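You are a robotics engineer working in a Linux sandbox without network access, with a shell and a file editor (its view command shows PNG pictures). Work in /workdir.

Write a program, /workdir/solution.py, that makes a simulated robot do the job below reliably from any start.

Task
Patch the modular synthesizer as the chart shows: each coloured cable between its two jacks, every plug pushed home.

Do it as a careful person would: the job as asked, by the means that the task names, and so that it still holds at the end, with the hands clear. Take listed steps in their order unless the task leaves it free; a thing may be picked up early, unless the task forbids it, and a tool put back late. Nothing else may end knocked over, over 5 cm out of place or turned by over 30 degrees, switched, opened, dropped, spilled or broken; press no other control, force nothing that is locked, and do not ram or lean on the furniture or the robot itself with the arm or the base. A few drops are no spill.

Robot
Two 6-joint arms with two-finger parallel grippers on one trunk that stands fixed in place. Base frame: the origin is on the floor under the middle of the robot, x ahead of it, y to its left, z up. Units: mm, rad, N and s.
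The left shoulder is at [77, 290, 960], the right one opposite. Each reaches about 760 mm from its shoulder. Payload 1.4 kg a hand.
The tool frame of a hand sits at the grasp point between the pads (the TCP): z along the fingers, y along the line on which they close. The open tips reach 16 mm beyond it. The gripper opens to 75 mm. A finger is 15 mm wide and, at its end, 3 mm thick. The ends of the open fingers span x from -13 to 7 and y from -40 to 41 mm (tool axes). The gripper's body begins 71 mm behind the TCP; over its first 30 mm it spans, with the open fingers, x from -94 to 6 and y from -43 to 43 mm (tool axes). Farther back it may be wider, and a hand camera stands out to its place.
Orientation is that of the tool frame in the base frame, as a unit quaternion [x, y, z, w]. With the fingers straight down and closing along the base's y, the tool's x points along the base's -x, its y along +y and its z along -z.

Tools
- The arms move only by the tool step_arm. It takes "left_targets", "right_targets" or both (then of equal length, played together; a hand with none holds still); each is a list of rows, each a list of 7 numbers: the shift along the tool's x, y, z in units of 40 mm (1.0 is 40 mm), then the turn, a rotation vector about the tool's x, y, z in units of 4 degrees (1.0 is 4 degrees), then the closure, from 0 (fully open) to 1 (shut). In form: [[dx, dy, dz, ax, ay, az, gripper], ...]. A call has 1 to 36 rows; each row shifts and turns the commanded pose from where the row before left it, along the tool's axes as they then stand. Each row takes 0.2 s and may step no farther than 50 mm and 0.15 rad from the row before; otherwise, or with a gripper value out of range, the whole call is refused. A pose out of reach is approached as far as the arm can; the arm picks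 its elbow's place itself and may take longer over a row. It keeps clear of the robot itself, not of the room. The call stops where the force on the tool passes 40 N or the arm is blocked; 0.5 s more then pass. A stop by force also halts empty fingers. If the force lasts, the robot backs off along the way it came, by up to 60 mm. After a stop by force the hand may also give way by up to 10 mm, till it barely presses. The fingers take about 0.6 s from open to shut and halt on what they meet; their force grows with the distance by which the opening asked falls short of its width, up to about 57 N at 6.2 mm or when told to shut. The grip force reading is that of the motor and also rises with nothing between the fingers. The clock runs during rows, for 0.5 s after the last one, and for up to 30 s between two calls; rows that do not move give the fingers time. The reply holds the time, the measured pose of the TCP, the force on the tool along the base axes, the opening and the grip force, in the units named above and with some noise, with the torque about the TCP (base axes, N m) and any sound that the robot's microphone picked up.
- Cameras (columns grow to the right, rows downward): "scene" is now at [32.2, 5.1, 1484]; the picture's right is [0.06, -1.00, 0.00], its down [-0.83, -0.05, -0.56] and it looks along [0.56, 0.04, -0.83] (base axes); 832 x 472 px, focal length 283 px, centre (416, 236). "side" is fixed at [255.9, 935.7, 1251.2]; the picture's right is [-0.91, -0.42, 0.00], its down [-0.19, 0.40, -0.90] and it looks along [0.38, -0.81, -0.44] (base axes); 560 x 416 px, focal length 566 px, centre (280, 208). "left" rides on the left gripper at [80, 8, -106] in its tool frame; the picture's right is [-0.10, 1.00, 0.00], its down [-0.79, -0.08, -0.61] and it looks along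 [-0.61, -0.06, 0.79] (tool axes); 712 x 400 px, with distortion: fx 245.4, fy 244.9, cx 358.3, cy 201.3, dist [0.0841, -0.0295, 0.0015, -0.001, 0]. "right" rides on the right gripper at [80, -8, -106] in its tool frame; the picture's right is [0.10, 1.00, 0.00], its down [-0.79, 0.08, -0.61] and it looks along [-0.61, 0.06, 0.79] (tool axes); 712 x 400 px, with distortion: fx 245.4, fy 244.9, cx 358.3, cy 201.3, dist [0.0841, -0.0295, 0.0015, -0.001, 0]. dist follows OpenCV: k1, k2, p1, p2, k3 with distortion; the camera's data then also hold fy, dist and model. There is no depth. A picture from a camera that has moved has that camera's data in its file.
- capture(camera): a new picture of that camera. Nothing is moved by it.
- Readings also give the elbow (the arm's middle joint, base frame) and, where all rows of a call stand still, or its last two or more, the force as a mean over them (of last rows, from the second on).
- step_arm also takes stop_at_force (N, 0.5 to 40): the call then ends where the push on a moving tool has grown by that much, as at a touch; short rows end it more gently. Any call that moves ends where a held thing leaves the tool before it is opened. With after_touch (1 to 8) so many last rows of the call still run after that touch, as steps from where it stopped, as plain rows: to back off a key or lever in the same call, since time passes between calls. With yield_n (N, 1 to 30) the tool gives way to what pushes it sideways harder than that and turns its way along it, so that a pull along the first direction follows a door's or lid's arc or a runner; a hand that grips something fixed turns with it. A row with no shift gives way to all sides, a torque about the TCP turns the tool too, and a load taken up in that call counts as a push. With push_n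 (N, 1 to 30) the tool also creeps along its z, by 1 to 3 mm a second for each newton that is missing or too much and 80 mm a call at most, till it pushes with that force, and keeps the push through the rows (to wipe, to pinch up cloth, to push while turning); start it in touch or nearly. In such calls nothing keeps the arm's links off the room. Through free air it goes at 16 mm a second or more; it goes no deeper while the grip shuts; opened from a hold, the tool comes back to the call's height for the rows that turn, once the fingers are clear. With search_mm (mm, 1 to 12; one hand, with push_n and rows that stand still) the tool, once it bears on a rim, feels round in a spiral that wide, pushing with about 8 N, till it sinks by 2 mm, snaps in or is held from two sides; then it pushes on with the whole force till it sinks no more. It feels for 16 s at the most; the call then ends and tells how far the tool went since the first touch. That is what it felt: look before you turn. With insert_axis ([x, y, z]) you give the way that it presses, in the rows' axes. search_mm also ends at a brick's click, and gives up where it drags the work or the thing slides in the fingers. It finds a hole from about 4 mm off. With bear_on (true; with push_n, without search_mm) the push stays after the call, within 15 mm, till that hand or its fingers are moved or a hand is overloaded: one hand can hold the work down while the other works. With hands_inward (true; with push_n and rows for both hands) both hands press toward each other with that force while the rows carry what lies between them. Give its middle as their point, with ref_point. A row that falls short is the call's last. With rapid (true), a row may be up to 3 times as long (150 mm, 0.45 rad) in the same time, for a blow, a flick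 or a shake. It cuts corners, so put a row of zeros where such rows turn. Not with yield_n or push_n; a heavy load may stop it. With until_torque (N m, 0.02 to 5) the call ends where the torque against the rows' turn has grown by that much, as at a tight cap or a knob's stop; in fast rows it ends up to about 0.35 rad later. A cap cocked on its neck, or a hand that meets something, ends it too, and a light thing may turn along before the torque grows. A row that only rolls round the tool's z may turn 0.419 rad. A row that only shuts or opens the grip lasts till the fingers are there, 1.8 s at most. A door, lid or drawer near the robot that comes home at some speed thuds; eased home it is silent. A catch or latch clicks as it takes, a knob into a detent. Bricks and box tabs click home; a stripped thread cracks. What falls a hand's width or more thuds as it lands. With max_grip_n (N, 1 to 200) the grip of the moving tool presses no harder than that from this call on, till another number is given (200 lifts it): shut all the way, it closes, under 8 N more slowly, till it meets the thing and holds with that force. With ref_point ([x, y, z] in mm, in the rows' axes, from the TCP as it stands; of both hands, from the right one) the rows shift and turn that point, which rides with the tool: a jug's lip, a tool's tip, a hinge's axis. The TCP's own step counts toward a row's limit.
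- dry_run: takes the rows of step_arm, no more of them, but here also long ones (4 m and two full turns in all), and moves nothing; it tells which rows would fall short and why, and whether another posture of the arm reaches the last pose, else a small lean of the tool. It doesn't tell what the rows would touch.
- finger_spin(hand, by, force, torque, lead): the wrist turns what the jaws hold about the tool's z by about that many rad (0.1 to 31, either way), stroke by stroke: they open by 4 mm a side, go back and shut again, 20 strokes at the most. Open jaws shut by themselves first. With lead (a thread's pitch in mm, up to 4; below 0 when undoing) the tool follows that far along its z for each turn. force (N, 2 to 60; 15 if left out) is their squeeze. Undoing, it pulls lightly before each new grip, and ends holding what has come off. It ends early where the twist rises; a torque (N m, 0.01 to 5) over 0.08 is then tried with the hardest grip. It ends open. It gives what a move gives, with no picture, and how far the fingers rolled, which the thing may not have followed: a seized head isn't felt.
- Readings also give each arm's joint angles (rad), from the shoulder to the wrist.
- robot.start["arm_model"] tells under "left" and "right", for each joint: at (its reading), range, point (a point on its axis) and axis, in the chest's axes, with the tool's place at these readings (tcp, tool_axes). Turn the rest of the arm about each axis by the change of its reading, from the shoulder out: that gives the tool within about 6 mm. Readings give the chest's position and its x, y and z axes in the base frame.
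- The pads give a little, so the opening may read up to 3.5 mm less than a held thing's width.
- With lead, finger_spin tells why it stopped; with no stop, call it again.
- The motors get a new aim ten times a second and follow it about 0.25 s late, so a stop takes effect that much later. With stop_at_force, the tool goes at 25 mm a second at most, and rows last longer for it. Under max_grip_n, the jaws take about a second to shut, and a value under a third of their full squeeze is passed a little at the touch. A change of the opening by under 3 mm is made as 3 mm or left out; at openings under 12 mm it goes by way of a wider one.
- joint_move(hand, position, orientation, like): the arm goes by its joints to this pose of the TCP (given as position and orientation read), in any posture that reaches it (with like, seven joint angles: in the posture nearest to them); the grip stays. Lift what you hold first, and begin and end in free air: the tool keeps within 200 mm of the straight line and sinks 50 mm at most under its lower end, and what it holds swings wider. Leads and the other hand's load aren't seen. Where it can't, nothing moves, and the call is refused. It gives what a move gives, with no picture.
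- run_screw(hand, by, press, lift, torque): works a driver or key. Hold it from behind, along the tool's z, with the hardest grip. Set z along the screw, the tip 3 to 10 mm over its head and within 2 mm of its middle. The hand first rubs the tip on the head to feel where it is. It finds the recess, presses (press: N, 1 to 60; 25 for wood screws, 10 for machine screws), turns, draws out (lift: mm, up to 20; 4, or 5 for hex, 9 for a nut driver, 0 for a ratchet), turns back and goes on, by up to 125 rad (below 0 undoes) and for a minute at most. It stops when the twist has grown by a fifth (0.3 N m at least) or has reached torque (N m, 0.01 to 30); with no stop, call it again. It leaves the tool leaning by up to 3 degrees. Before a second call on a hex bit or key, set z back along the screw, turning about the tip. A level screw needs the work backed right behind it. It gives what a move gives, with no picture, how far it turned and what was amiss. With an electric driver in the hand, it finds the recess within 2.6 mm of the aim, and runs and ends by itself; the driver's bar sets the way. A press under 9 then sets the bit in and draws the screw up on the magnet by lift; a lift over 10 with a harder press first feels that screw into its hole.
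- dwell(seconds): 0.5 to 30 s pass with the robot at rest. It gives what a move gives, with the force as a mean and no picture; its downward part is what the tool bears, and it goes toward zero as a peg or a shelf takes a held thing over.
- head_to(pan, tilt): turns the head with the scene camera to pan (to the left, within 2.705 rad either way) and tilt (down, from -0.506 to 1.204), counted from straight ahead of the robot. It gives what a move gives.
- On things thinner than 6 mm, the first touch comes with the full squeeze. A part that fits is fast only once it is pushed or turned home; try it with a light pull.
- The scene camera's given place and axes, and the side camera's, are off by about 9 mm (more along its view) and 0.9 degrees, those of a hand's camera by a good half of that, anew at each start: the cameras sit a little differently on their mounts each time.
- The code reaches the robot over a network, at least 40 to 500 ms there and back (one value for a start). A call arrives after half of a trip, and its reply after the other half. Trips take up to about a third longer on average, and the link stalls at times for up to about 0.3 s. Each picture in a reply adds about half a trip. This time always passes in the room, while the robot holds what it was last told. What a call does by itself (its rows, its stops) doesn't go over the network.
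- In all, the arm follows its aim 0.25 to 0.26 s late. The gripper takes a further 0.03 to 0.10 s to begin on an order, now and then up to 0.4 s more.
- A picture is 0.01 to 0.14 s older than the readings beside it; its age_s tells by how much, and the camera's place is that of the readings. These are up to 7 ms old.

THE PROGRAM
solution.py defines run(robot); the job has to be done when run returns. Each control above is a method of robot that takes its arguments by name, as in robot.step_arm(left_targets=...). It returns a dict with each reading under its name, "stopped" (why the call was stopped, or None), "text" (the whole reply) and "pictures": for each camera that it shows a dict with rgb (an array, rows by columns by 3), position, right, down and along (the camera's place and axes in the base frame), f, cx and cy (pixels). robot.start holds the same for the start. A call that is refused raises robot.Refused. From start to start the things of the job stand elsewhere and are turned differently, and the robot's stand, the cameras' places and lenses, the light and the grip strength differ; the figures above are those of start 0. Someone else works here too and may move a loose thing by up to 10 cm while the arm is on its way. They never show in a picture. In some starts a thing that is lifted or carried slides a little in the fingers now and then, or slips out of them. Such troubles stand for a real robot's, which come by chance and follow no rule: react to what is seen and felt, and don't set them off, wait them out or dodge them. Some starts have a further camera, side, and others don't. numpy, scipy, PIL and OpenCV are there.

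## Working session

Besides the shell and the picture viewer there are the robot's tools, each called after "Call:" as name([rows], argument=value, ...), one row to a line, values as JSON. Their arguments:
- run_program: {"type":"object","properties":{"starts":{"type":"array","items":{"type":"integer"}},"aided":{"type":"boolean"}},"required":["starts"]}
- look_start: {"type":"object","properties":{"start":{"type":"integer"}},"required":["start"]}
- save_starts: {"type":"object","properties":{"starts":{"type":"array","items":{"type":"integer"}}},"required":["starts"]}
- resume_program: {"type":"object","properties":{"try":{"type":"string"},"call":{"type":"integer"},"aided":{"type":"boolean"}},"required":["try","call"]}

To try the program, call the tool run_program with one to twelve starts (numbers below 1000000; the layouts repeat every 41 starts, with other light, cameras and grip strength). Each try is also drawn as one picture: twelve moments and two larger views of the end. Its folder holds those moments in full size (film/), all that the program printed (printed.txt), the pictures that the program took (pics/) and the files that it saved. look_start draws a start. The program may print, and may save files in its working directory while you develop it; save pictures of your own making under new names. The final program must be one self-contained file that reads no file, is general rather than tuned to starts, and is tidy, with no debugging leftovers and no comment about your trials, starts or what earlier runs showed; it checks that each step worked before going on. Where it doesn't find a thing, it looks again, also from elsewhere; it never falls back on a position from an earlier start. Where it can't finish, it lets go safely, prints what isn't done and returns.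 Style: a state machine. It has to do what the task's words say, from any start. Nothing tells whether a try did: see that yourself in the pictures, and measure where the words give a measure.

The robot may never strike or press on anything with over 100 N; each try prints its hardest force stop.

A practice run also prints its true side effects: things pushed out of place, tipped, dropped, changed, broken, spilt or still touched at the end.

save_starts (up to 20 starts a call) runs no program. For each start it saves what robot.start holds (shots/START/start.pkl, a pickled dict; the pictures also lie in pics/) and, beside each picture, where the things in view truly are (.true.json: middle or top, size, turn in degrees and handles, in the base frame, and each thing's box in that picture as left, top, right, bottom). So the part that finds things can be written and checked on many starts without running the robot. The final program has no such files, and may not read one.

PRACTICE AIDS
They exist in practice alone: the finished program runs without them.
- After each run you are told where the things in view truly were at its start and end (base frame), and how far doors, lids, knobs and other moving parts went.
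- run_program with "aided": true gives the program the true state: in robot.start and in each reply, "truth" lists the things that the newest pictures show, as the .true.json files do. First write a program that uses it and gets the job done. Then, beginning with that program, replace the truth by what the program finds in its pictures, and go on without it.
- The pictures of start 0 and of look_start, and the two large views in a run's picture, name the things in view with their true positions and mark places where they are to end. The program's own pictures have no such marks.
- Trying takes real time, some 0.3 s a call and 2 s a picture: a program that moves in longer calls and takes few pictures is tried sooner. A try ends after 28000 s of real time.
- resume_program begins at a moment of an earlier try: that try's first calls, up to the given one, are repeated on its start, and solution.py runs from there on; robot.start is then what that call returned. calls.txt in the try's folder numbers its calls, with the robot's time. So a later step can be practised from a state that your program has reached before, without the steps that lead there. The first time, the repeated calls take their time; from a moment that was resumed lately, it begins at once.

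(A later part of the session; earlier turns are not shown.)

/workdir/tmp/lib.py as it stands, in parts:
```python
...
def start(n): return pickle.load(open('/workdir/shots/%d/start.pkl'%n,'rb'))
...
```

Call:
run_program(starts=[826660,803876,20927,817101,927181,967176,470388,105094,432828,493814,427592,662288], aided=false)

```text
start 826660: the program ran to its end; ended at 972 s after 528 calls; force stops 0; side effects: none; picture: runs/041_start826660/film.png
truly, at the start (base frame, mm): yellow synth cable middle [563.0, -12.0, 751.0]; yellow mini plug middle [450.0, -7.0, 754.0], turned -83.0 degrees; yellow mini plug middle [455.0, -42.0, 754.0], turned -83.0 degrees; red synth cable middle [571.0, -81.0, 751.0]; red mini plug middle [459.0, -76.0, 754.0], turned -83.0 degrees; red mini plug middle [463.0, -112.0, 754.0], turned -83.0 degrees; blue synth cable middle [588.0, -220.0, 751.0]; blue mini plug middle [475.0, -215.0, 754.0], turned -83.0 degrees; blue mini plug middle [480.0, -251.0, 754.0], turned -83.0 degrees; green synth cable middle [555.0, 58.0, 751.0]; green mini plug middle [442.0, 63.0, 754.0], turned -83.0 degrees; green mini plug middle [446.0, 27.0, 754.0], turned -83.0 degrees; purple synth cable middle [579.0, -151.0, 751.0]; purple mini plug middle [467.0, -146.0, 754.0], turned -83.0 degrees; purple mini plug middle [471.0, -182.0, 754.0], turned -83.0 degrees; modular gain knob middle [564.0, 164.0, 796.0], turned to 218.0 degrees (shut 0.0, open 270.0)
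truly, at the end (base frame, mm): yellow synth cable middle [555.0, 421.0, 829.0]; yellow mini plug middle [488.0, 383.0, 799.0], turned -7.0 degrees; yellow mini plug middle [492.0, 448.0, 799.0], turned 49.0 degrees; red synth cable middle [550.0, 353.0, 826.0]; red mini plug middle [485.0, 317.0, 799.0], turned -1.0 degrees; red mini plug middle [487.0, 350.0, 799.0], turned 65.0 degrees; blue synth cable middle [539.0, 244.0, 829.0]; blue mini plug middle [479.0, 185.0, 799.0], turned -1.0 degrees; blue mini plug middle [484.0, 284.0, 799.0], turned 71.0 degrees; green synth cable middle [545.0, 341.0, 814.0]; green mini plug middle [482.0, 251.0, 799.0], turned -11.0 degrees; green mini plug middle [533.0, 430.0, 799.0], turned 84.0 degrees; purple synth cable middle [558.0, 223.0, 822.0]; purple mini plug middle [520.0, 166.0, 799.0], turned -2.0 degrees; purple mini plug middle [480.0, 218.0, 799.0], turned 86.0 degrees; modular tempo knob middle [577.0, 428.0, 796.0], turned to 70.0 degrees (shut 0.0, open 270.0)
truly, parts that move: modular gain knob turns from 0 (shut) to 270 (open) degrees: 218 at the start, 218 to 218 on the way, 218 at the end; modular tempo knob turns from 0 (shut) to 270 (open) degrees: 70 at the start, 70 to 70 on the way, 70 at the end; modular decay knob turns from 0 (shut) to 270 (open) degrees: 181 at the start, 181 to 181 on the way, 181 at the end; modular cutoff knob turns from 0 (shut) to 270 (open) degrees: 144 at the start, 144 to 144 on the way, 144 at the end; modular tune knob turns from 0 (shut) to 270 (open) degrees: 107 at the start, 107 to 107 on the way, 107 at the end
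The patch is complete.

start 803876: the program ran to its end; ended at 778 s after 544 calls; force stops 0; side effects: none; picture: runs/041_start803876/film.png
truly, at the start (base frame, mm): yellow synth cable middle [546.0, -79.0, 751.0]; yellow mini plug middle [434.0, -68.0, 754.0], turned -87.0 degrees; yellow mini plug middle [436.0, -104.0, 754.0], turned -87.0 degrees; red synth cable middle [550.0, -149.0, 751.0]; red mini plug middle [438.0, -138.0, 754.0], turned -87.0 degrees; red mini plug middle [440.0, -174.0, 754.0], turned -87.0 degrees; blue synth cable middle [558.0, -289.0, 751.0]; blue mini plug middle [447.0, -277.0, 754.0], turned -87.0 degrees; blue mini plug middle [449.0, -313.0, 754.0], turned -87.0 degrees; green synth cable middle [542.0, -9.0, 751.0]; green mini plug middle [430.0, 2.0, 754.0], turned -87.0 degrees; green mini plug middle [432.0, -34.0, 754.0], turned -87.0 degrees; purple synth cable middle [554.0, -219.0, 751.0]; purple mini plug middle [442.0, -208.0, 754.0], turned -87.0 degrees; purple mini plug middle [445.0, -243.0, 754.0], turned -87.0 degrees; modular gain knob middle [596.0, 102.0, 796.0], turned to 218.0 degrees (shut 0.0, open 270.0)
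truly, at the end (base frame, mm): yellow synth cable middle [584.0, 358.0, 830.0]; yellow mini plug middle [516.0, 320.0, 799.0], turned -6.0 degrees; yellow mini plug middle [518.0, 385.0, 799.0], turned 58.0 degrees; red synth cable middle [580.0, 289.0, 826.0]; red mini plug middle [514.0, 254.0, 799.0], turned 0.0 degrees; red mini plug middle [515.0, 286.0, 799.0], turned 63.0 degrees; blue synth cable middle [569.0, 183.0, 828.0]; blue mini plug middle [510.0, 122.0, 799.0], turned 7.0 degrees; blue mini plug middle [513.0, 220.0, 799.0], turned 70.0 degrees; green synth cable middle [575.0, 278.0, 815.0]; green mini plug middle [512.0, 187.0, 799.0], turned -4.0 degrees; green mini plug middle [560.0, 368.0, 799.0], turned 56.0 degrees; purple synth cable middle [589.0, 162.0, 820.0]; purple mini plug middle [552.0, 104.0, 799.0], turned 3.0 degrees; purple mini plug middle [511.0, 154.0, 799.0], turned 72.0 degrees; modular tempo knob middle [604.0, 366.0, 796.0], turned to 70.0 degrees (shut 0.0, open 270.0)
truly, parts that move: modular gain knob turns from 0 (shut) to 270 (open) degrees: 218 at the start, 218 to 218 on the way, 218 at the end; modular tempo knob turns from 0 (shut) to 270 (open) degrees: 70 at the start, 70 to 70 on the way, 70 at the end; modular decay knob turns from 0 (shut) to 270 (open) degrees: 181 at the start, 181 to 181 on the way, 181 at the end; modular tune knob turns from 0 (shut) to 270 (open) degrees: 107 at the start, 107 to 107 on the way, 107 at the end; modular cutoff knob turns from 0 (shut) to 270 (open) degrees: 144 at the start, 144 to 144 on the way, 144 at the end
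The patch is complete.

start 20927: the program ran to its end; ended at 715 s after 480 calls; force stops 0; side effects: none; picture: runs/041_start20927/film.png
truly, at the start (base frame, mm): yellow synth cable middle [584.0, -25.0, 751.0]; yellow mini plug middle [472.0, -16.0, 754.0], turned -85.0 degrees; yellow mini plug middle [475.0, -52.0, 754.0], turned -85.0 degrees; red synth cable middle [589.0, -94.0, 751.0]; red mini plug middle [477.0, -86.0, 754.0], turned -85.0 degrees; red mini plug middle [480.0, -121.0, 754.0], turned -85.0 degrees; blue synth cable middle [601.0, -234.0, 751.0]; blue mini plug middle [489.0, -225.0, 754.0], turned -85.0 degrees; blue mini plug middle [492.0, -261.0, 754.0], turned -85.0 degrees; green synth cable middle [578.0, 45.0, 751.0]; green mini plug middle [466.0, 54.0, 754.0], turned -85.0 degrees; green mini plug middle [469.0, 18.0, 754.0], turned -85.0 degrees; purple synth cable middle [595.0, -164.0, 751.0]; purple mini plug middle [483.0, -155.0, 754.0], turned -85.0 degrees; purple mini plug middle [486.0, -191.0, 754.0], turned -85.0 degrees; modular gain knob middle [588.0, 150.0, 796.0], turned to 218.0 degrees (shut 0.0, open 270.0)
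truly, at the end (base frame, mm): yellow synth cable middle [562.0, 403.0, 829.0]; yellow mini plug middle [497.0, 362.0, 799.0], turned 9.0 degrees; yellow mini plug middle [495.0, 428.0, 799.0], turned 67.0 degrees; red synth cable middle [563.0, 334.0, 826.0]; red mini plug middle [499.0, 296.0, 799.0], turned 1.0 degrees; red mini plug middle [498.0, 329.0, 799.0], turned 63.0 degrees; blue synth cable middle [557.0, 228.0, 829.0]; blue mini plug middle [502.0, 164.0, 799.0], turned 8.0 degrees; blue mini plug middle [500.0, 263.0, 799.0], turned 69.0 degrees; green synth cable middle [559.0, 323.0, 814.0]; green mini plug middle [500.0, 230.0, 799.0], turned -7.0 degrees; green mini plug middle [538.0, 412.0, 799.0], turned 63.0 degrees; purple synth cable middle [578.0, 209.0, 821.0]; purple mini plug middle [544.0, 148.0, 799.0], turned 11.0 degrees; purple mini plug middle [501.0, 197.0, 799.0], turned 76.0 degrees; modular tempo knob middle [582.0, 413.0, 796.0], turned to 70.0 degrees (shut 0.0, open 270.0)
truly, parts that move: modular gain knob turns from 0 (shut) to 270 (open) degrees: 218 at the start, 218 to 218 on the way, 218 at the end; modular tempo knob turns from 0 (shut) to 270 (open) degrees: 70 at the start, 70 to 70 on the way, 70 at the end; modular decay knob turns from 0 (shut) to 270 (open) degrees: 181 at the start, 181 to 181 on the way, 181 at the end; modular cutoff knob turns from 0 (shut) to 270 (open) degrees: 144 at the start, 144 to 144 on the way, 144 at the end; modular tune knob turns from 0 (shut) to 270 (open) degrees: 107 at the start, 107 to 107 on the way, 107 at the end
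The patch is complete.

start 817101: the program ran to its end; ended at 763 s after 523 calls; force stops 0; side effects: none; picture: runs/041_start817101/film.png
truly, at the start (base frame, mm): yellow synth cable middle [543.0, 35.0, 751.0]; yellow mini plug middle [433.0, 59.0, 754.0], turned -93.0 degrees; yellow mini plug middle [431.0, 23.0, 754.0], turned -93.0 degrees; red synth cable middle [539.0, -35.0, 751.0]; red mini plug middle [429.0, -11.0, 754.0], turned -93.0 degrees; red mini plug middle [427.0, -47.0, 754.0], turned -93.0 degrees; blue synth cable middle [530.0, -175.0, 751.0]; blue mini plug middle [421.0, -151.0, 754.0], turned -93.0 degrees; blue mini plug middle [419.0, -186.0, 754.0], turned -93.0 degrees; green synth cable middle [547.0, 104.0, 751.0]; green mini plug middle [437.0, 129.0, 754.0], turned -93.0 degrees; green mini plug middle [435.0, 93.0, 754.0], turned -93.0 degrees; purple synth cable middle [534.0, -105.0, 751.0]; purple mini plug middle [425.0, -81.0, 754.0], turned -93.0 degrees; purple mini plug middle [423.0, -117.0, 754.0], turned -93.0 degrees; cable board middle [512.0, -34.0, 744.0], turned -93.0 degrees
truly, at the end (base frame, mm): yellow synth cable middle [501.0, 497.0, 831.0]; yellow mini plug middle [440.0, 449.0, 799.0], turned 1.0 degrees; yellow mini plug middle [434.0, 514.0, 799.0], turned 71.0 degrees; red synth cable middle [508.0, 424.0, 825.0]; red mini plug middle [447.0, 383.0, 799.0], turned 2.0 degrees; red mini plug middle [443.0, 416.0, 799.0], turned 67.0 degrees; blue synth cable middle [511.0, 319.0, 828.0]; blue mini plug middle [460.0, 252.0, 799.0], turned 4.0 degrees; blue mini plug middle [450.0, 350.0, 799.0], turned 73.0 degrees; green synth cable middle [506.0, 414.0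, 815.0]; green mini plug middle [453.0, 317.0, 799.0], turned -6.0 degrees; green mini plug middle [477.0, 502.0, 799.0], turned 67.0 degrees; purple synth cable middle [534.0, 300.0, 820.0]; purple mini plug middle [503.0, 239.0, 799.0], turned 6.0 degrees; purple mini plug middle [457.0, 284.0, 799.0], turned 69.0 degrees; modular tune knob middle [527.0, 441.0, 796.0], turned to 107.0 degrees (shut 0.0, open 270.0)
truly, parts that move: modular tempo knob turns from 0 (shut) to 270 (open) degrees: 70 at the start, 70 to 70 on the way, 70 at the end; modular gain knob turns from 0 (shut) to 270 (open) degrees: 218 at the start, 218 to 218 on the way, 218 at the end; modular decay knob turns from 0 (shut) to 270 (open) degrees: 181 at the start, 181 to 181 on the way, 181 at the end; modular cutoff knob turns from 0 (shut) to 270 (open) degrees: 144 at the start, 144 to 144 on the way, 144 at the end; modular tune knob turns from 0 (shut) to 270 (open) degrees: 107 at the start, 107 to 107 on the way, 107 at the end
The patch is complete.

start 927181: the program ran to its end; ended at 682 s after 467 calls; force stops 0; side effects: none; picture: runs/041_start927181/film.png
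truly, at the start (base frame, mm): yellow synth cable middle [489.0, 53.0, 751.0]; yellow mini plug middle [378.0, 69.0, 754.0], turned -89.0 degrees; yellow mini plug middle [378.0, 34.0, 754.0], turned -89.0 degrees; red synth cable middle [490.0, -17.0, 751.0]; red mini plug middle [378.0, -1.0, 754.0], turned -89.0 degrees; red mini plug middle [379.0, -36.0, 754.0], turned -89.0 degrees; blue synth cable middle [491.0, -157.0, 751.0]; blue mini plug middle [380.0, -141.0, 754.0], turned -89.0 degrees; blue mini plug middle [380.0, -176.0, 754.0], turned -89.0 degrees; green synth cable middle [488.0, 123.0, 751.0]; green mini plug middle [377.0, 139.0, 754.0], turned -89.0 degrees; green mini plug middle [377.0, 104.0, 754.0], turned -89.0 degrees; purple synth cable middle [490.0, -87.0, 751.0]; purple mini plug middle [379.0, -71.0, 754.0], turned -89.0 degrees; purple mini plug middle [380.0, -106.0, 754.0], turned -89.0 degrees; cable board middle [463.0, -18.0, 744.0], turned -89.0 degrees
truly, at the end (base frame, mm): yellow synth cable middle [485.0, 495.0, 831.0]; yellow mini plug middle [427.0, 444.0, 799.0], turned 13.0 degrees; yellow mini plug middle [416.0, 509.0, 799.0], turned 71.0 degrees; red synth cable middle [497.0, 425.0, 824.0]; red mini plug middle [438.0, 379.0, 799.0], turned 9.0 degrees; red mini plug middle [432.0, 411.0, 799.0], turned 73.0 degrees; blue synth cable middle [513.0, 315.0, 836.0]; blue mini plug middle [459.0, 248.0, 799.0], turned 8.0 degrees; blue mini plug middle [443.0, 346.0, 799.0], turned 71.0 degrees; green synth cable middle [493.0, 413.0, 814.0]; green mini plug middle [449.0, 313.0, 799.0], turned 9.0 degrees; green mini plug middle [460.0, 499.0, 799.0], turned 65.0 degrees; purple synth cable middle [529.0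, 302.0, 822.0]; purple mini plug middle [503.0, 239.0, 799.0], turned 11.0 degrees; purple mini plug middle [454.0, 281.0, 799.0], turned 77.0 degrees; modular tempo knob middle [504.0, 507.0, 796.0], turned to 70.0 degrees (shut 0.0, open 270.0)
truly, parts that move: modular tempo knob turns from 0 (shut) to 270 (open) degrees: 70 at the start, 70 to 70 on the way, 70 at the end; modular gain knob turns from 0 (shut) to 270 (open) degrees: 218 at the start, 218 to 218 on the way, 218 at the end; modular decay knob turns from 0 (shut) to 270 (open) degrees: 181 at the start, 181 to 181 on the way, 181 at the end; modular tune knob turns from 0 (shut) to 270 (open) degrees: 107 at the start, 107 to 107 on the way, 107 at the end; modular cutoff knob turns from 0 (shut) to 270 (open) degrees: 144 at the start, 144 to 144 on the way, 144 at the end
The patch is complete.

start 967176: the program ran to its end; ended at 796 s after 526 calls; force stops 0; side effects: none; picture: runs/041_start967176/film.png
truly, at the start (base frame, mm): yellow synth cable middle [565.0, -31.0, 751.0]; yellow mini plug middle [454.0, -17.0, 754.0], turned -88.0 degrees; yellow mini plug middle [455.0, -53.0, 754.0], turned -88.0 degrees; red synth cable middle [568.0, -101.0, 751.0]; red mini plug middle [457.0, -87.0, 754.0], turned -88.0 degrees; red mini plug middle [458.0, -123.0, 754.0], turned -88.0 degrees; blue synth cable middle [574.0, -241.0, 751.0]; blue mini plug middle [462.0, -227.0, 754.0], turned -88.0 degrees; blue mini plug middle [464.0, -263.0, 754.0], turned -88.0 degrees; green synth cable middle [563.0, 39.0, 751.0]; green mini plug middle [451.0, 52.0, 754.0], turned -88.0 degrees; green mini plug middle [452.0, 17.0, 754.0], turned -88.0 degrees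; purple synth cable middle [571.0, -171.0, 751.0]; purple mini plug middle [459.0, -157.0, 754.0], turned -88.0 degrees; purple mini plug middle [461.0, -193.0, 754.0], turned -88.0 degrees; modular gain knob middle [548.0, 187.0, 796.0], turned to 218.0 degrees (shut 0.0, open 270.0)
truly, at the end (base frame, mm): yellow synth cable middle [581.0, 441.0, 829.0]; yellow mini plug middle [509.0, 415.0, 799.0], turned -12.0 degrees; yellow mini plug middle [523.0, 479.0, 799.0], turned 62.0 degrees; red synth cable middle [566.0, 374.0, 825.0]; red mini plug middle [495.0, 350.0, 799.0], turned -13.0 degrees; red mini plug middle [502.0, 383.0, 799.0], turned 49.0 degrees; blue synth cable middle [537.0, 269.0, 827.0]; blue mini plug middle [467.0, 221.0, 799.0], turned -19.0 degrees; blue mini plug middle [488.0, 318.0, 799.0], turned 59.0 degrees; green synth cable middle [562.0, 364.0, 815.0]; green mini plug middle [481.0, 286.0, 799.0], turned -13.0 degrees; green mini plug middle [560.0, 454.0, 799.0], turned 50.0 degrees; purple synth cable middle [553.0, 245.0, 819.0]; purple mini plug middle [505.0, 196.0, 799.0], turned -9.0 degrees; purple mini plug middle [474.0, 254.0, 799.0], turned 48.0 degrees; modular synthesizer middle [540.0, 324.0, 765.0], turned -102.0 degrees
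truly, parts that move: modular gain knob turns from 0 (shut) to 270 (open) degrees: 218 at the start, 218 to 218 on the way, 218 at the end; modular decay knob turns from 0 (shut) to 270 (open) degrees: 181 at the start, 181 to 181 on the way, 181 at the end; modular tune knob turns from 0 (shut) to 270 (open) degrees: 107 at the start, 107 to 107 on the way, 107 at the end; modular tempo knob turns from 0 (shut) to 270 (open) degrees: 70 at the start, 70 to 70 on the way, 70 at the end; modular cutoff knob turns from 0 (shut) to 270 (open) degrees: 144 at the start, 144 to 144 on the way, 144 at the end
The patch is complete.

start 470388: the program ran to its end; ended at 787 s after 484 calls; force stops 0; side effects: none; picture: runs/041_start470388/film.png
truly, at the start (base frame, mm): yellow synth cable middle [517.0, -7.0, 751.0]; yellow mini plug middle [404.0, -5.0, 754.0], turned -82.0 degrees; yellow mini plug middle [409.0, -41.0, 754.0], turned -82.0 degrees; red synth cable middle [527.0, -77.0, 751.0]; red mini plug middle [414.0, -75.0, 754.0], turned -82.0 degrees; red mini plug middle [419.0, -110.0, 754.0], turned -82.0 degrees; blue synth cable middle [547.0, -215.0, 751.0]; blue mini plug middle [434.0, -213.0, 754.0], turned -82.0 degrees; blue mini plug middle [439.0, -249.0, 754.0], turned -82.0 degrees; green synth cable middle [507.0, 62.0, 751.0]; green mini plug middle [394.0, 64.0, 754.0], turned -82.0 degrees; green mini plug middle [399.0, 28.0, 754.0], turned -82.0 degrees; purple synth cable middle [537.0, -146.0, 751.0]; purple mini plug middle [424.0, -144.0, 754.0], turned -82.0 degrees; purple mini plug middle [429.0, -180.0, 754.0], turned -82.0 degrees; modular gain knob middle [520.0, 199.0, 796.0], turned to 218.0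 degrees (shut 0.0, open 270.0)
truly, at the end (base frame, mm): yellow synth cable middle [463.0, 450.0, 830.0]; yellow mini plug middle [404.0, 399.0, 799.0], turned 6.0 degrees; yellow mini plug middle [395.0, 464.0, 799.0], turned 66.0 degrees; red synth cable middle [474.0, 377.0, 826.0]; red mini plug middle [414.0, 333.0, 799.0], turned 13.0 degrees; red mini plug middle [409.0, 366.0, 799.0], turned 73.0 degrees; blue synth cable middle [481.0, 271.0, 828.0]; blue mini plug middle [433.0, 203.0, 799.0], turned 17.0 degrees; blue mini plug middle [419.0, 301.0, 799.0], turned 76.0 degrees; green synth cable middle [472.0, 368.0, 814.0]; green mini plug middle [423.0, 268.0, 799.0], turned 3.0 degrees; green mini plug middle [439.0, 453.0, 799.0], turned 76.0 degrees; purple synth cable middle [504.0, 255.0, 820.0]; purple mini plug middle [477.0, 192.0, 799.0], turned 11.0 degrees; purple mini plug middle [428.0, 235.0, 799.0], turned 72.0 degrees; modular tempo knob middle [482.0, 460.0, 796.0], turned to 70.0 degrees (shut 0.0, open 270.0)
truly, parts that move: modular gain knob turns from 0 (shut) to 270 (open) degrees: 218 at the start, 218 to 218 on the way, 218 at the end; modular tempo knob turns from 0 (shut) to 270 (open) degrees: 70 at the start, 70 to 70 on the way, 70 at the end; modular tune knob turns from 0 (shut) to 270 (open) degrees: 107 at the start, 107 to 107 on the way, 107 at the end; modular cutoff knob turns from 0 (shut) to 270 (open) degrees: 144 at the start, 144 to 144 on the way, 144 at the end; modular decay knob turns from 0 (shut) to 270 (open) degrees: 181 at the start, 181 to 181 on the way, 181 at the end
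The patch is complete.

start 105094: the program ran to its end; ended at 848 s after 475 calls; force stops 0; side effects: none; picture: runs/041_start105094/film.png
truly, at the start (base frame, mm): yellow synth cable middle [520.0, 16.0, 751.0]; yellow mini plug middle [408.0, 28.0, 754.0], turned -87.0 degrees; yellow mini plug middle [410.0, -8.0, 754.0], turned -87.0 degrees; red synth cable middle [523.0, -54.0, 751.0]; red mini plug middle [412.0, -42.0, 754.0], turned -87.0 degrees; red mini plug middle [413.0, -78.0, 754.0], turned -87.0 degrees; blue synth cable middle [530.0, -194.0, 751.0]; blue mini plug middle [418.0, -182.0, 754.0], turned -87.0 degrees; blue mini plug middle [420.0, -217.0, 754.0], turned -87.0 degrees; green synth cable middle [517.0, 85.0, 751.0]; green mini plug middle [405.0, 98.0, 754.0], turned -87.0 degrees; green mini plug middle [407.0, 62.0, 754.0], turned -87.0 degrees; purple synth cable middle [527.0, -124.0, 751.0]; purple mini plug middle [415.0, -112.0, 754.0], turned -87.0 degrees; purple mini plug middle [417.0, -148.0, 754.0], turned -87.0 degrees; cable board middle [496.0, -56.0, 744.0], turned -87.0 degrees
truly, at the end (base frame, mm): yellow synth cable middle [585.0, 461.0, 831.0]; yellow mini plug middle [523.0, 417.0, 799.0], turned 1.0 degrees; yellow mini plug middle [518.0, 482.0, 799.0], turned 70.0 degrees; red synth cable middle [591.0, 394.0, 824.0]; red mini plug middle [529.0, 351.0, 799.0], turned 2.0 degrees; red mini plug middle [526.0, 384.0, 799.0], turned 69.0 degrees; blue synth cable middle [590.0, 287.0, 830.0]; blue mini plug middle [539.0, 219.0, 799.0], turned 10.0 degrees; blue mini plug middle [531.0, 318.0, 799.0], turned 74.0 degrees; green synth cable middle [587.0, 381.0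, 814.0]; green mini plug middle [534.0, 285.0, 799.0], turned 3.0 degrees; green mini plug middle [561.0, 469.0, 799.0], turned 60.0 degrees; purple synth cable middle [612.0, 269.0, 822.0]; purple mini plug middle [582.0, 206.0, 799.0], turned 9.0 degrees; purple mini plug middle [537.0, 252.0, 799.0], turned 70.0 degrees; modular tempo knob middle [605.0, 473.0, 796.0], turned to 70.0 degrees (shut 0.0, open 270.0)
truly, parts that move: modular tempo knob turns from 0 (shut) to 270 (open) degrees: 70 at the start, 70 to 70 on the way, 70 at the end; modular gain knob turns from 0 (shut) to 270 (open) degrees: 218 at the start, 218 to 218 on the way, 218 at the end; modular tune knob turns from 0 (shut) to 270 (open) degrees: 107 at the start, 107 to 107 on the way, 107 at the end; modular decay knob turns from 0 (shut) to 270 (open) degrees: 181 at the start, 181 to 181 on the way, 181 at the end; modular cutoff knob turns from 0 (shut) to 270 (open) degrees: 144 at the start, 144 to 144 on the way, 144 at the end
The patch is complete.

start 432828: the program ran to its end; ended at 886 s after 530 calls; force stops 0; side effects: none; picture: runs/041_start432828/film.png
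truly, at the start (base frame, mm): yellow synth cable middle [437.0, -53.0, 751.0]; yellow mini plug middle [330.0, -19.0, 754.0], turned -98.0 degrees; yellow mini plug middle [324.0, -54.0, 754.0], turned -98.0 degrees; red synth cable middle [426.0, -122.0, 751.0]; red mini plug middle [319.0, -88.0, 754.0], turned -98.0 degrees; red mini plug middle [314.0, -123.0, 754.0], turned -98.0 degrees; blue synth cable middle [406.0, -260.0, 751.0]; blue mini plug middle [299.0, -226.0, 754.0], turned -98.0 degrees; blue mini plug middle [294.0, -262.0, 754.0], turned -98.0 degrees; green synth cable middle [447.0, 16.0, 751.0]; green mini plug middle [340.0, 51.0, 754.0], turned -98.0 degrees; green mini plug middle [335.0, 15.0, 754.0], turned -98.0 degrees; purple synth cable middle [416.0, -191.0, 751.0]; purple mini plug middle [309.0, -157.0, 754.0], turned -98.0 degrees; purple mini plug middle [304.0, -193.0, 754.0], turned -98.0 degrees; modular gain knob middle [527.0, 144.0, 796.0], turned to 218.0 degrees (shut 0.0, open 270.0)
truly, at the end (base frame, mm): yellow synth cable middle [500.0, 397.0, 827.0]; yellow mini plug middle [436.0, 356.0, 799.0], turned 0.0 degrees; yellow mini plug middle [434.0, 422.0, 799.0], turned 62.0 degrees; red synth cable middle [502.0, 327.0, 825.0]; red mini plug middle [437.0, 290.0, 799.0], turned 1.0 degrees; red mini plug middle [436.0, 323.0, 799.0], turned 71.0 degrees; blue synth cable middle [504.0, 217.0, 833.0]; blue mini plug middle [440.0, 158.0, 799.0], turned -2.0 degrees; blue mini plug middle [438.0, 257.0, 799.0], turned 68.0 degrees; green synth cable middle [497.0, 317.0, 814.0]; green mini plug middle [439.0, 224.0, 799.0], turned -2.0 degrees; green mini plug middle [476.0, 406.0, 799.0], turned 60.0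 degrees; purple synth cable middle [514.0, 206.0, 822.0]; purple mini plug middle [483.0, 143.0, 799.0], turned -6.0 degrees; purple mini plug middle [440.0, 191.0, 799.0], turned 69.0 degrees; modular tempo knob middle [520.0, 408.0, 796.0], turned to 70.0 degrees (shut 0.0, open 270.0)
truly, parts that move: modular gain knob turns from 0 (shut) to 270 (open) degrees: 218 at the start, 218 to 218 on the way, 218 at the end; modular tempo knob turns from 0 (shut) to 270 (open) degrees: 70 at the start, 70 to 70 on the way, 70 at the end; modular decay knob turns from 0 (shut) to 270 (open) degrees: 181 at the start, 181 to 181 on the way, 181 at the end; modular tune knob turns from 0 (shut) to 270 (open) degrees: 107 at the start, 107 to 107 on the way, 107 at the end; modular cutoff knob turns from 0 (shut) to 270 (open) degrees: 144 at the start, 144 to 144 on the way, 144 at the end
The patch is complete.

start 493814: the program ran to its end; ended at 719 s after 480 calls; force stops 0; side effects: none; picture: runs/041_start493814/film.png
truly, at the start (base frame, mm): yellow synth cable middle [541.0, -24.0, 751.0]; yellow mini plug middle [430.0, -5.0, 754.0], turned -90.0 degrees; yellow mini plug middle [430.0, -41.0, 754.0], turned -90.0 degrees; red synth cable middle [540.0, -94.0, 751.0]; red mini plug middle [430.0, -75.0, 754.0], turned -90.0 degrees; red mini plug middle [429.0, -111.0, 754.0], turned -90.0 degrees; blue synth cable middle [539.0, -234.0, 751.0]; blue mini plug middle [429.0, -215.0, 754.0], turned -90.0 degrees; blue mini plug middle [428.0, -251.0, 754.0], turned -90.0 degrees; green synth cable middle [541.0, 46.0, 751.0]; green mini plug middle [431.0, 65.0, 754.0], turned -90.0 degrees; green mini plug middle [430.0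, 29.0, 754.0], turned -90.0 degrees; purple synth cable middle [540.0, -164.0, 751.0]; purple mini plug middle [429.0, -145.0, 754.0], turned -90.0 degrees; purple mini plug middle [429.0, -181.0, 754.0], turned -90.0 degrees; modular gain knob middle [523.0, 147.0, 796.0], turned to 218.0 degrees (shut 0.0, open 270.0)
truly, at the end (base frame, mm): yellow synth cable middle [552.0, 402.0, 831.0]; yellow mini plug middle [478.0, 373.0, 799.0], turned -17.0 degrees; yellow mini plug middle [491.0, 438.0, 799.0], turned 48.0 degrees; red synth cable middle [536.0, 334.0, 825.0]; red mini plug middle [466.0, 309.0, 799.0], turned -16.0 degrees; red mini plug middle [472.0, 341.0, 799.0], turned 54.0 degrees; blue synth cable middle [509.0, 229.0, 828.0]; blue mini plug middle [442.0, 179.0, 799.0], turned -13.0 degrees; blue mini plug middle [460.0, 276.0, 799.0], turned 56.0 degrees; green synth cable middle [531.0, 324.0, 815.0]; green mini plug middle [454.0, 244.0, 799.0], turned -16.0 degrees; green mini plug middle [529.0, 414.0, 799.0], turned 39.0 degrees; purple synth cable middle [525.0, 206.0, 821.0]; purple mini plug middle [480.0, 155.0, 799.0], turned -15.0 degrees; purple mini plug middle [448.0, 211.0, 799.0], turned 51.0 degrees; modular tempo knob middle [572.0, 406.0, 796.0], turned to 70.0 degrees (shut 0.0, open 270.0)
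truly, parts that move: modular gain knob turns from 0 (shut) to 270 (open) degrees: 218 at the start, 218 to 218 on the way, 218 at the end; modular tempo knob turns from 0 (shut) to 270 (open) degrees: 70 at the start, 70 to 70 on the way, 70 at the end; modular cutoff knob turns from 0 (shut) to 270 (open) degrees: 144 at the start, 144 to 144 on the way, 144 at the end; modular tune knob turns from 0 (shut) to 270 (open) degrees: 107 at the start, 107 to 107 on the way, 107 at the end; modular decay knob turns from 0 (shut) to 270 (open) degrees: 181 at the start, 181 to 181 on the way, 181 at the end
The patch is complete.

start 427592: the program ran to its end; ended at 807 s after 453 calls; force stops 0; side effects: none; picture: runs/041_start427592/film.png
truly, at the start (base frame, mm): yellow synth cable middle [476.0, -87.0, 751.0]; yellow mini plug middle [367.0, -61.0, 754.0], turned -94.0 degrees; yellow mini plug middle [364.0, -97.0, 754.0], turned -94.0 degrees; red synth cable middle [471.0, -157.0, 751.0]; red mini plug middle [361.0, -131.0, 754.0], turned -94.0 degrees; red mini plug middle [359.0, -167.0, 754.0], turned -94.0 degrees; blue synth cable middle [461.0, -297.0, 751.0]; blue mini plug middle [351.0, -271.0, 754.0], turned -94.0 degrees; blue mini plug middle [349.0, -307.0, 754.0], turned -94.0 degrees; green synth cable middle [481.0, -18.0, 751.0]; green mini plug middle [372.0, 8.0, 754.0], turned -94.0 degrees; green mini plug middle [369.0, -27.0, 754.0], turned -94.0 degrees; purple synth cable middle [466.0, -227.0, 751.0]; purple mini plug middle [356.0, -201.0, 754.0], turned -94.0 degrees; purple mini plug middle [354.0, -237.0, 754.0], turned -94.0 degrees; cable board middle [444.0, -155.0, 744.0], turned -94.0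 degrees
truly, at the end (base frame, mm): yellow synth cable middle [489.0, 400.0, 829.0]; yellow mini plug middle [421.0, 361.0, 799.0], turned -6.0 degrees; yellow mini plug middle [423.0, 427.0, 799.0], turned 65.0 degrees; red synth cable middle [484.0, 329.0, 825.0]; red mini plug middle [419.0, 295.0, 799.0], turned -1.0 degrees; red mini plug middle [420.0, 328.0, 799.0], turned 65.0 degrees; blue synth cable middle [474.0, 223.0, 828.0]; blue mini plug middle [414.0, 163.0, 799.0], turned 3.0 degrees; blue mini plug middle [417.0, 262.0, 799.0], turned 74.0 degrees; green synth cable middle [482.0, 320.0, 815.0]; green mini plug middle [416.0, 229.0, 799.0], turned -4.0 degrees; green mini plug middle [465.0, 409.0, 799.0], turned 61.0 degrees; purple synth cable middle [494.0, 203.0, 822.0]; purple mini plug middle [455.0, 145.0, 799.0], turned -7.0 degrees; purple mini plug middle [415.0, 196.0, 799.0], turned 65.0 degrees; modular tempo knob middle [509.0, 407.0, 796.0], turned to 70.0 degrees (shut 0.0, open 270.0)
truly, parts that move: modular tempo knob turns from 0 (shut) to 270 (open) degrees: 70 at the start, 70 to 70 on the way, 70 at the end; modular gain knob turns from 0 (shut) to 270 (open) degrees: 218 at the start, 218 to 218 on the way, 218 at the end; modular cutoff knob turns from 0 (shut) to 270 (open) degrees: 144 at the start, 144 to 144 on the way, 144 at the end; modular decay knob turns from 0 (shut) to 270 (open) degrees: 181 at the start, 181 to 181 on the way, 181 at the end; modular tune knob turns from 0 (shut) to 270 (open) degrees: 107 at the start, 107 to 107 on the way, 107 at the end
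The patch is complete.

start 662288: the program ran to its end; ended at 954 s after 520 calls; force stops 0; side effects: none; picture: runs/041_start662288/film.png
truly, at the start (base frame, mm): yellow synth cable middle [622.0, -37.0, 751.0]; yellow mini plug middle [511.0, -21.0, 754.0], turned -89.0 degrees; yellow mini plug middle [511.0, -57.0, 754.0], turned -89.0 degrees; red synth cable middle [623.0, -107.0, 751.0]; red mini plug middle [512.0, -91.0, 754.0], turned -89.0 degrees; red mini plug middle [512.0, -127.0, 754.0], turned -89.0 degrees; blue synth cable middle [625.0, -247.0, 751.0]; blue mini plug middle [514.0, -231.0, 754.0], turned -89.0 degrees; blue mini plug middle [515.0, -267.0, 754.0], turned -89.0 degrees; green synth cable middle [621.0, 33.0, 751.0]; green mini plug middle [510.0, 49.0, 754.0], turned -89.0 degrees; green mini plug middle [510.0, 13.0, 754.0], turned -89.0 degrees; purple synth cable middle [624.0, -177.0, 751.0]; purple mini plug middle [513.0, -161.0, 754.0], turned -89.0 degrees; purple mini plug middle [514.0, -197.0, 754.0], turned -89.0 degrees; modular gain knob middle [531.0, 163.0, 796.0], turned to 218.0 degrees (shut 0.0, open 270.0)
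truly, at the end (base frame, mm): yellow synth cable middle [555.0, 420.0, 831.0]; yellow mini plug middle [483.0, 389.0, 799.0], turned -10.0 degrees; yellow mini plug middle [494.0, 454.0, 799.0], turned 46.0 degrees; red synth cable middle [541.0, 352.0, 826.0]; red mini plug middle [472.0, 324.0, 799.0], turned -5.0 degrees; red mini plug middle [477.0, 356.0, 799.0], turned 58.0 degrees; blue synth cable middle [521.0, 240.0, 835.0]; blue mini plug middle [449.0, 194.0, 799.0], turned -14.0 degrees; blue mini plug middle [466.0, 291.0, 799.0], turned 51.0 degrees; green synth cable middle [537.0, 340.0, 815.0]; green mini plug middle [460.0, 259.0, 799.0], turned -32.0 degrees; green mini plug middle [533.0, 431.0, 799.0], turned 49.0 degrees; purple synth cable middle [527.0, 231.0, 827.0]; purple mini plug middle [488.0, 171.0, 799.0], turned 0.0 degrees; purple mini plug middle [455.0, 226.0, 799.0], turned 63.0 degrees; modular tempo knob middle [576.0, 423.0, 796.0], turned to 70.0 degrees (shut 0.0, open 270.0)
truly, parts that move: modular gain knob turns from 0 (shut) to 270 (open) degrees: 218 at the start, 218 to 218 on the way, 218 at the end; modular tempo knob turns from 0 (shut) to 270 (open) degrees: 70 at the start, 70 to 70 on the way, 70 at the end; modular cutoff knob turns from 0 (shut) to 270 (open) degrees: 144 at the start, 144 to 144 on the way, 144 at the end; modular tune knob turns from 0 (shut) to 270 (open) degrees: 107 at the start, 107 to 107 on the way, 107 at the end; modular decay knob turns from 0 (shut) to 270 (open) degrees: 181 at the start, 181 to 181 on the way, 181 at the end
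The patch is complete.
```

View /workdir/runs/041_start662288/film.png

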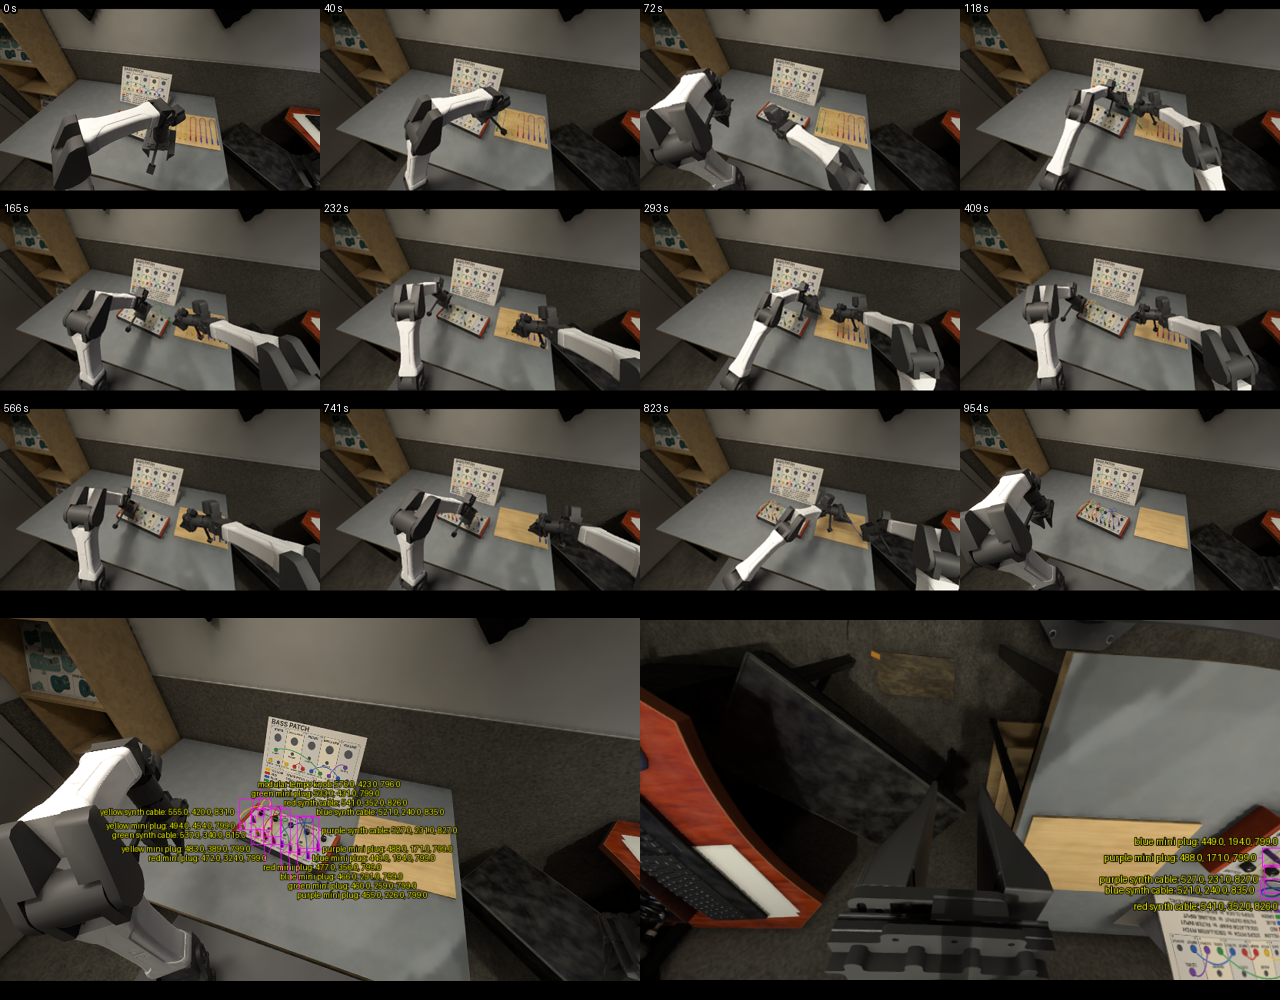

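```bash
cd /workdir && cp solution.py tmp/final_v2.py; ls runs/041_start662288 runs/041_start662288/pics | head -40 | tr '\n' ' '; cat runs/041_start*/printed.txt | sort | uniq -c; ls tmp/*.png
```

```text
runs/041_start662288: calls.txt film film.png pics printed.txt solution.py  runs/041_start662288/pics: 000_left.json 000_left.png 000_right.json 000_right.png 000_scene.json 000_scene.png 000_side.json 000_side.png 003_scene.json 003_scene.png 005_left.json 005_left.png 008_left.json 008_left.png 011_left.json 011_left.png 014_left.json 014_left.png 016_left.json 016_left.png 019_left.json 019_left.png 021_left.json 021_left.png 024_left.json 024_left.png 026_left.json 026_left.png 031_right.json 031_right.png 033_right.json      12 The patch is complete.
tmp/a.png
tmp/b.png
tmp/rect_l0.png
tmp/rect_l1.png
tmp/rect_l2.png
tmp/rect_l3.png
```

```bash
cd /workdir && python3 - <<'EOF'
import glob,cv2,numpy as np
fs=sorted(glob.glob('runs/041_start662288/pics/*_left.png'))[-3:]
print(fs)
ims=[cv2.resize(cv2.rotate(cv2.imread(f),cv2.ROTATE_180),None,fx=1.3,fy=1.3,interpolation=cv2.INTER_CUBIC) for f in fs]
s=cv2.imread('runs/041_start662288/pics/003_scene.png')[100:230,330:500]; s=cv2.resize(s,(680,520),interpolation=cv2.INTER_CUBIC)
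p=np.zeros_like(ims[0]); p[:520,:680]=s
cv2.imwrite('tmp/a.png',np.vstack([np.hstack(ims[:2]),np.hstack([ims[2],p])]))
EOF
```

```text
['runs/041_start662288/pics/564_left.png', 'runs/041_start662288/pics/566_left.png', 'runs/041_start662288/pics/568_left.png']
```

View /workdir/tmp/a.png

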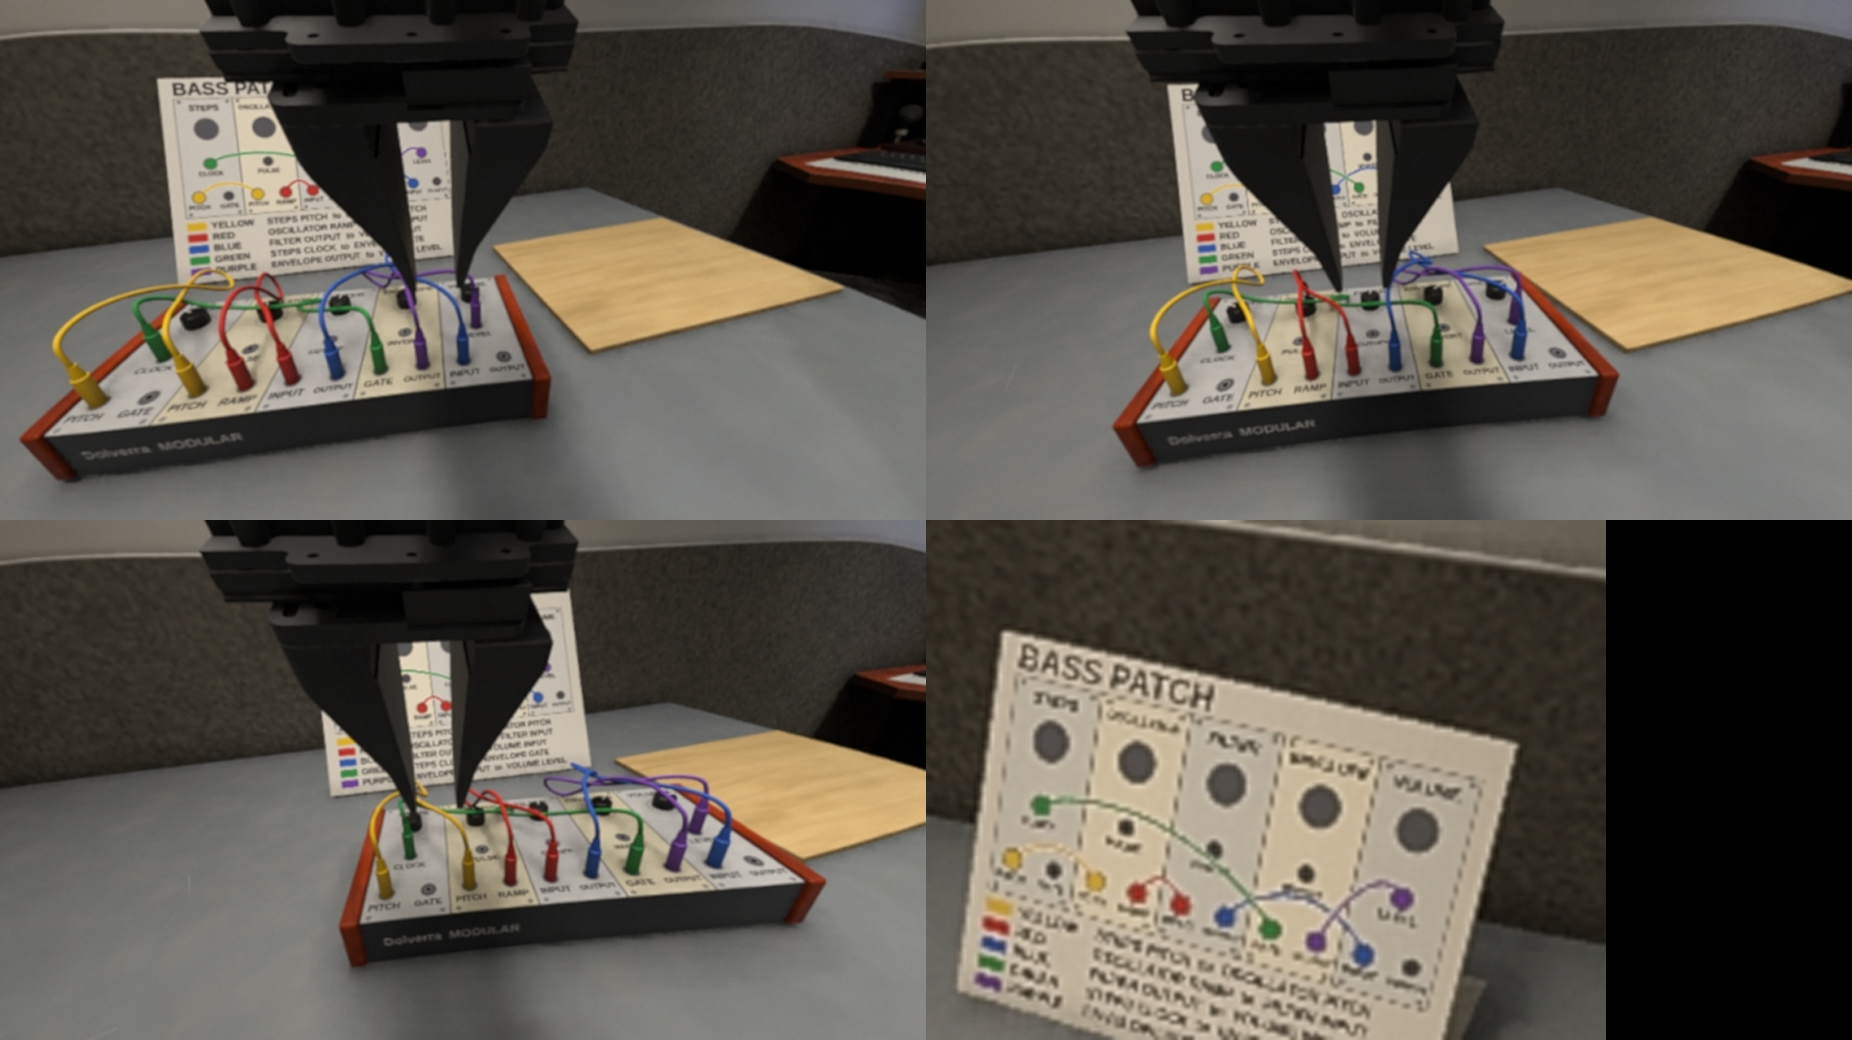

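```bash
cd /workdir && python3 - <<'EOF'
import glob,re,random
tried={int(re.search(r'start(\d+)',d).group(1)) for d in glob.glob('runs/*_start*')}|set(range(40))|{int(d.split('/')[-1]) for d in glob.glob('shots/*') if d.split('/')[-1].isdigit()}
done={int(re.search(r'start(\d+)',d).group(1))%41 for d in glob.glob('runs/041_start*')}
rest=[l for l in range(40) if l not in done]; random.seed(5); random.shuffle(rest)
out=[]
for l in rest:
    while True:
        s=l+41*random.randrange(100,24000)
        if s not in tried: break
    out.append(s)
print(len(out),out[:10],out[10:19],out[19:],sep='\n')
EOF
```

```text
28
[218494, 100772, 190548, 834270, 833628, 601730, 174330, 181790, 6498, 11259]
[285521, 293568, 226917, 227781, 392770, 425461, 271303, 728530, 914760]
[844745, 279210, 248156, 931959, 268624, 518956, 405524, 33059, 489363]
```

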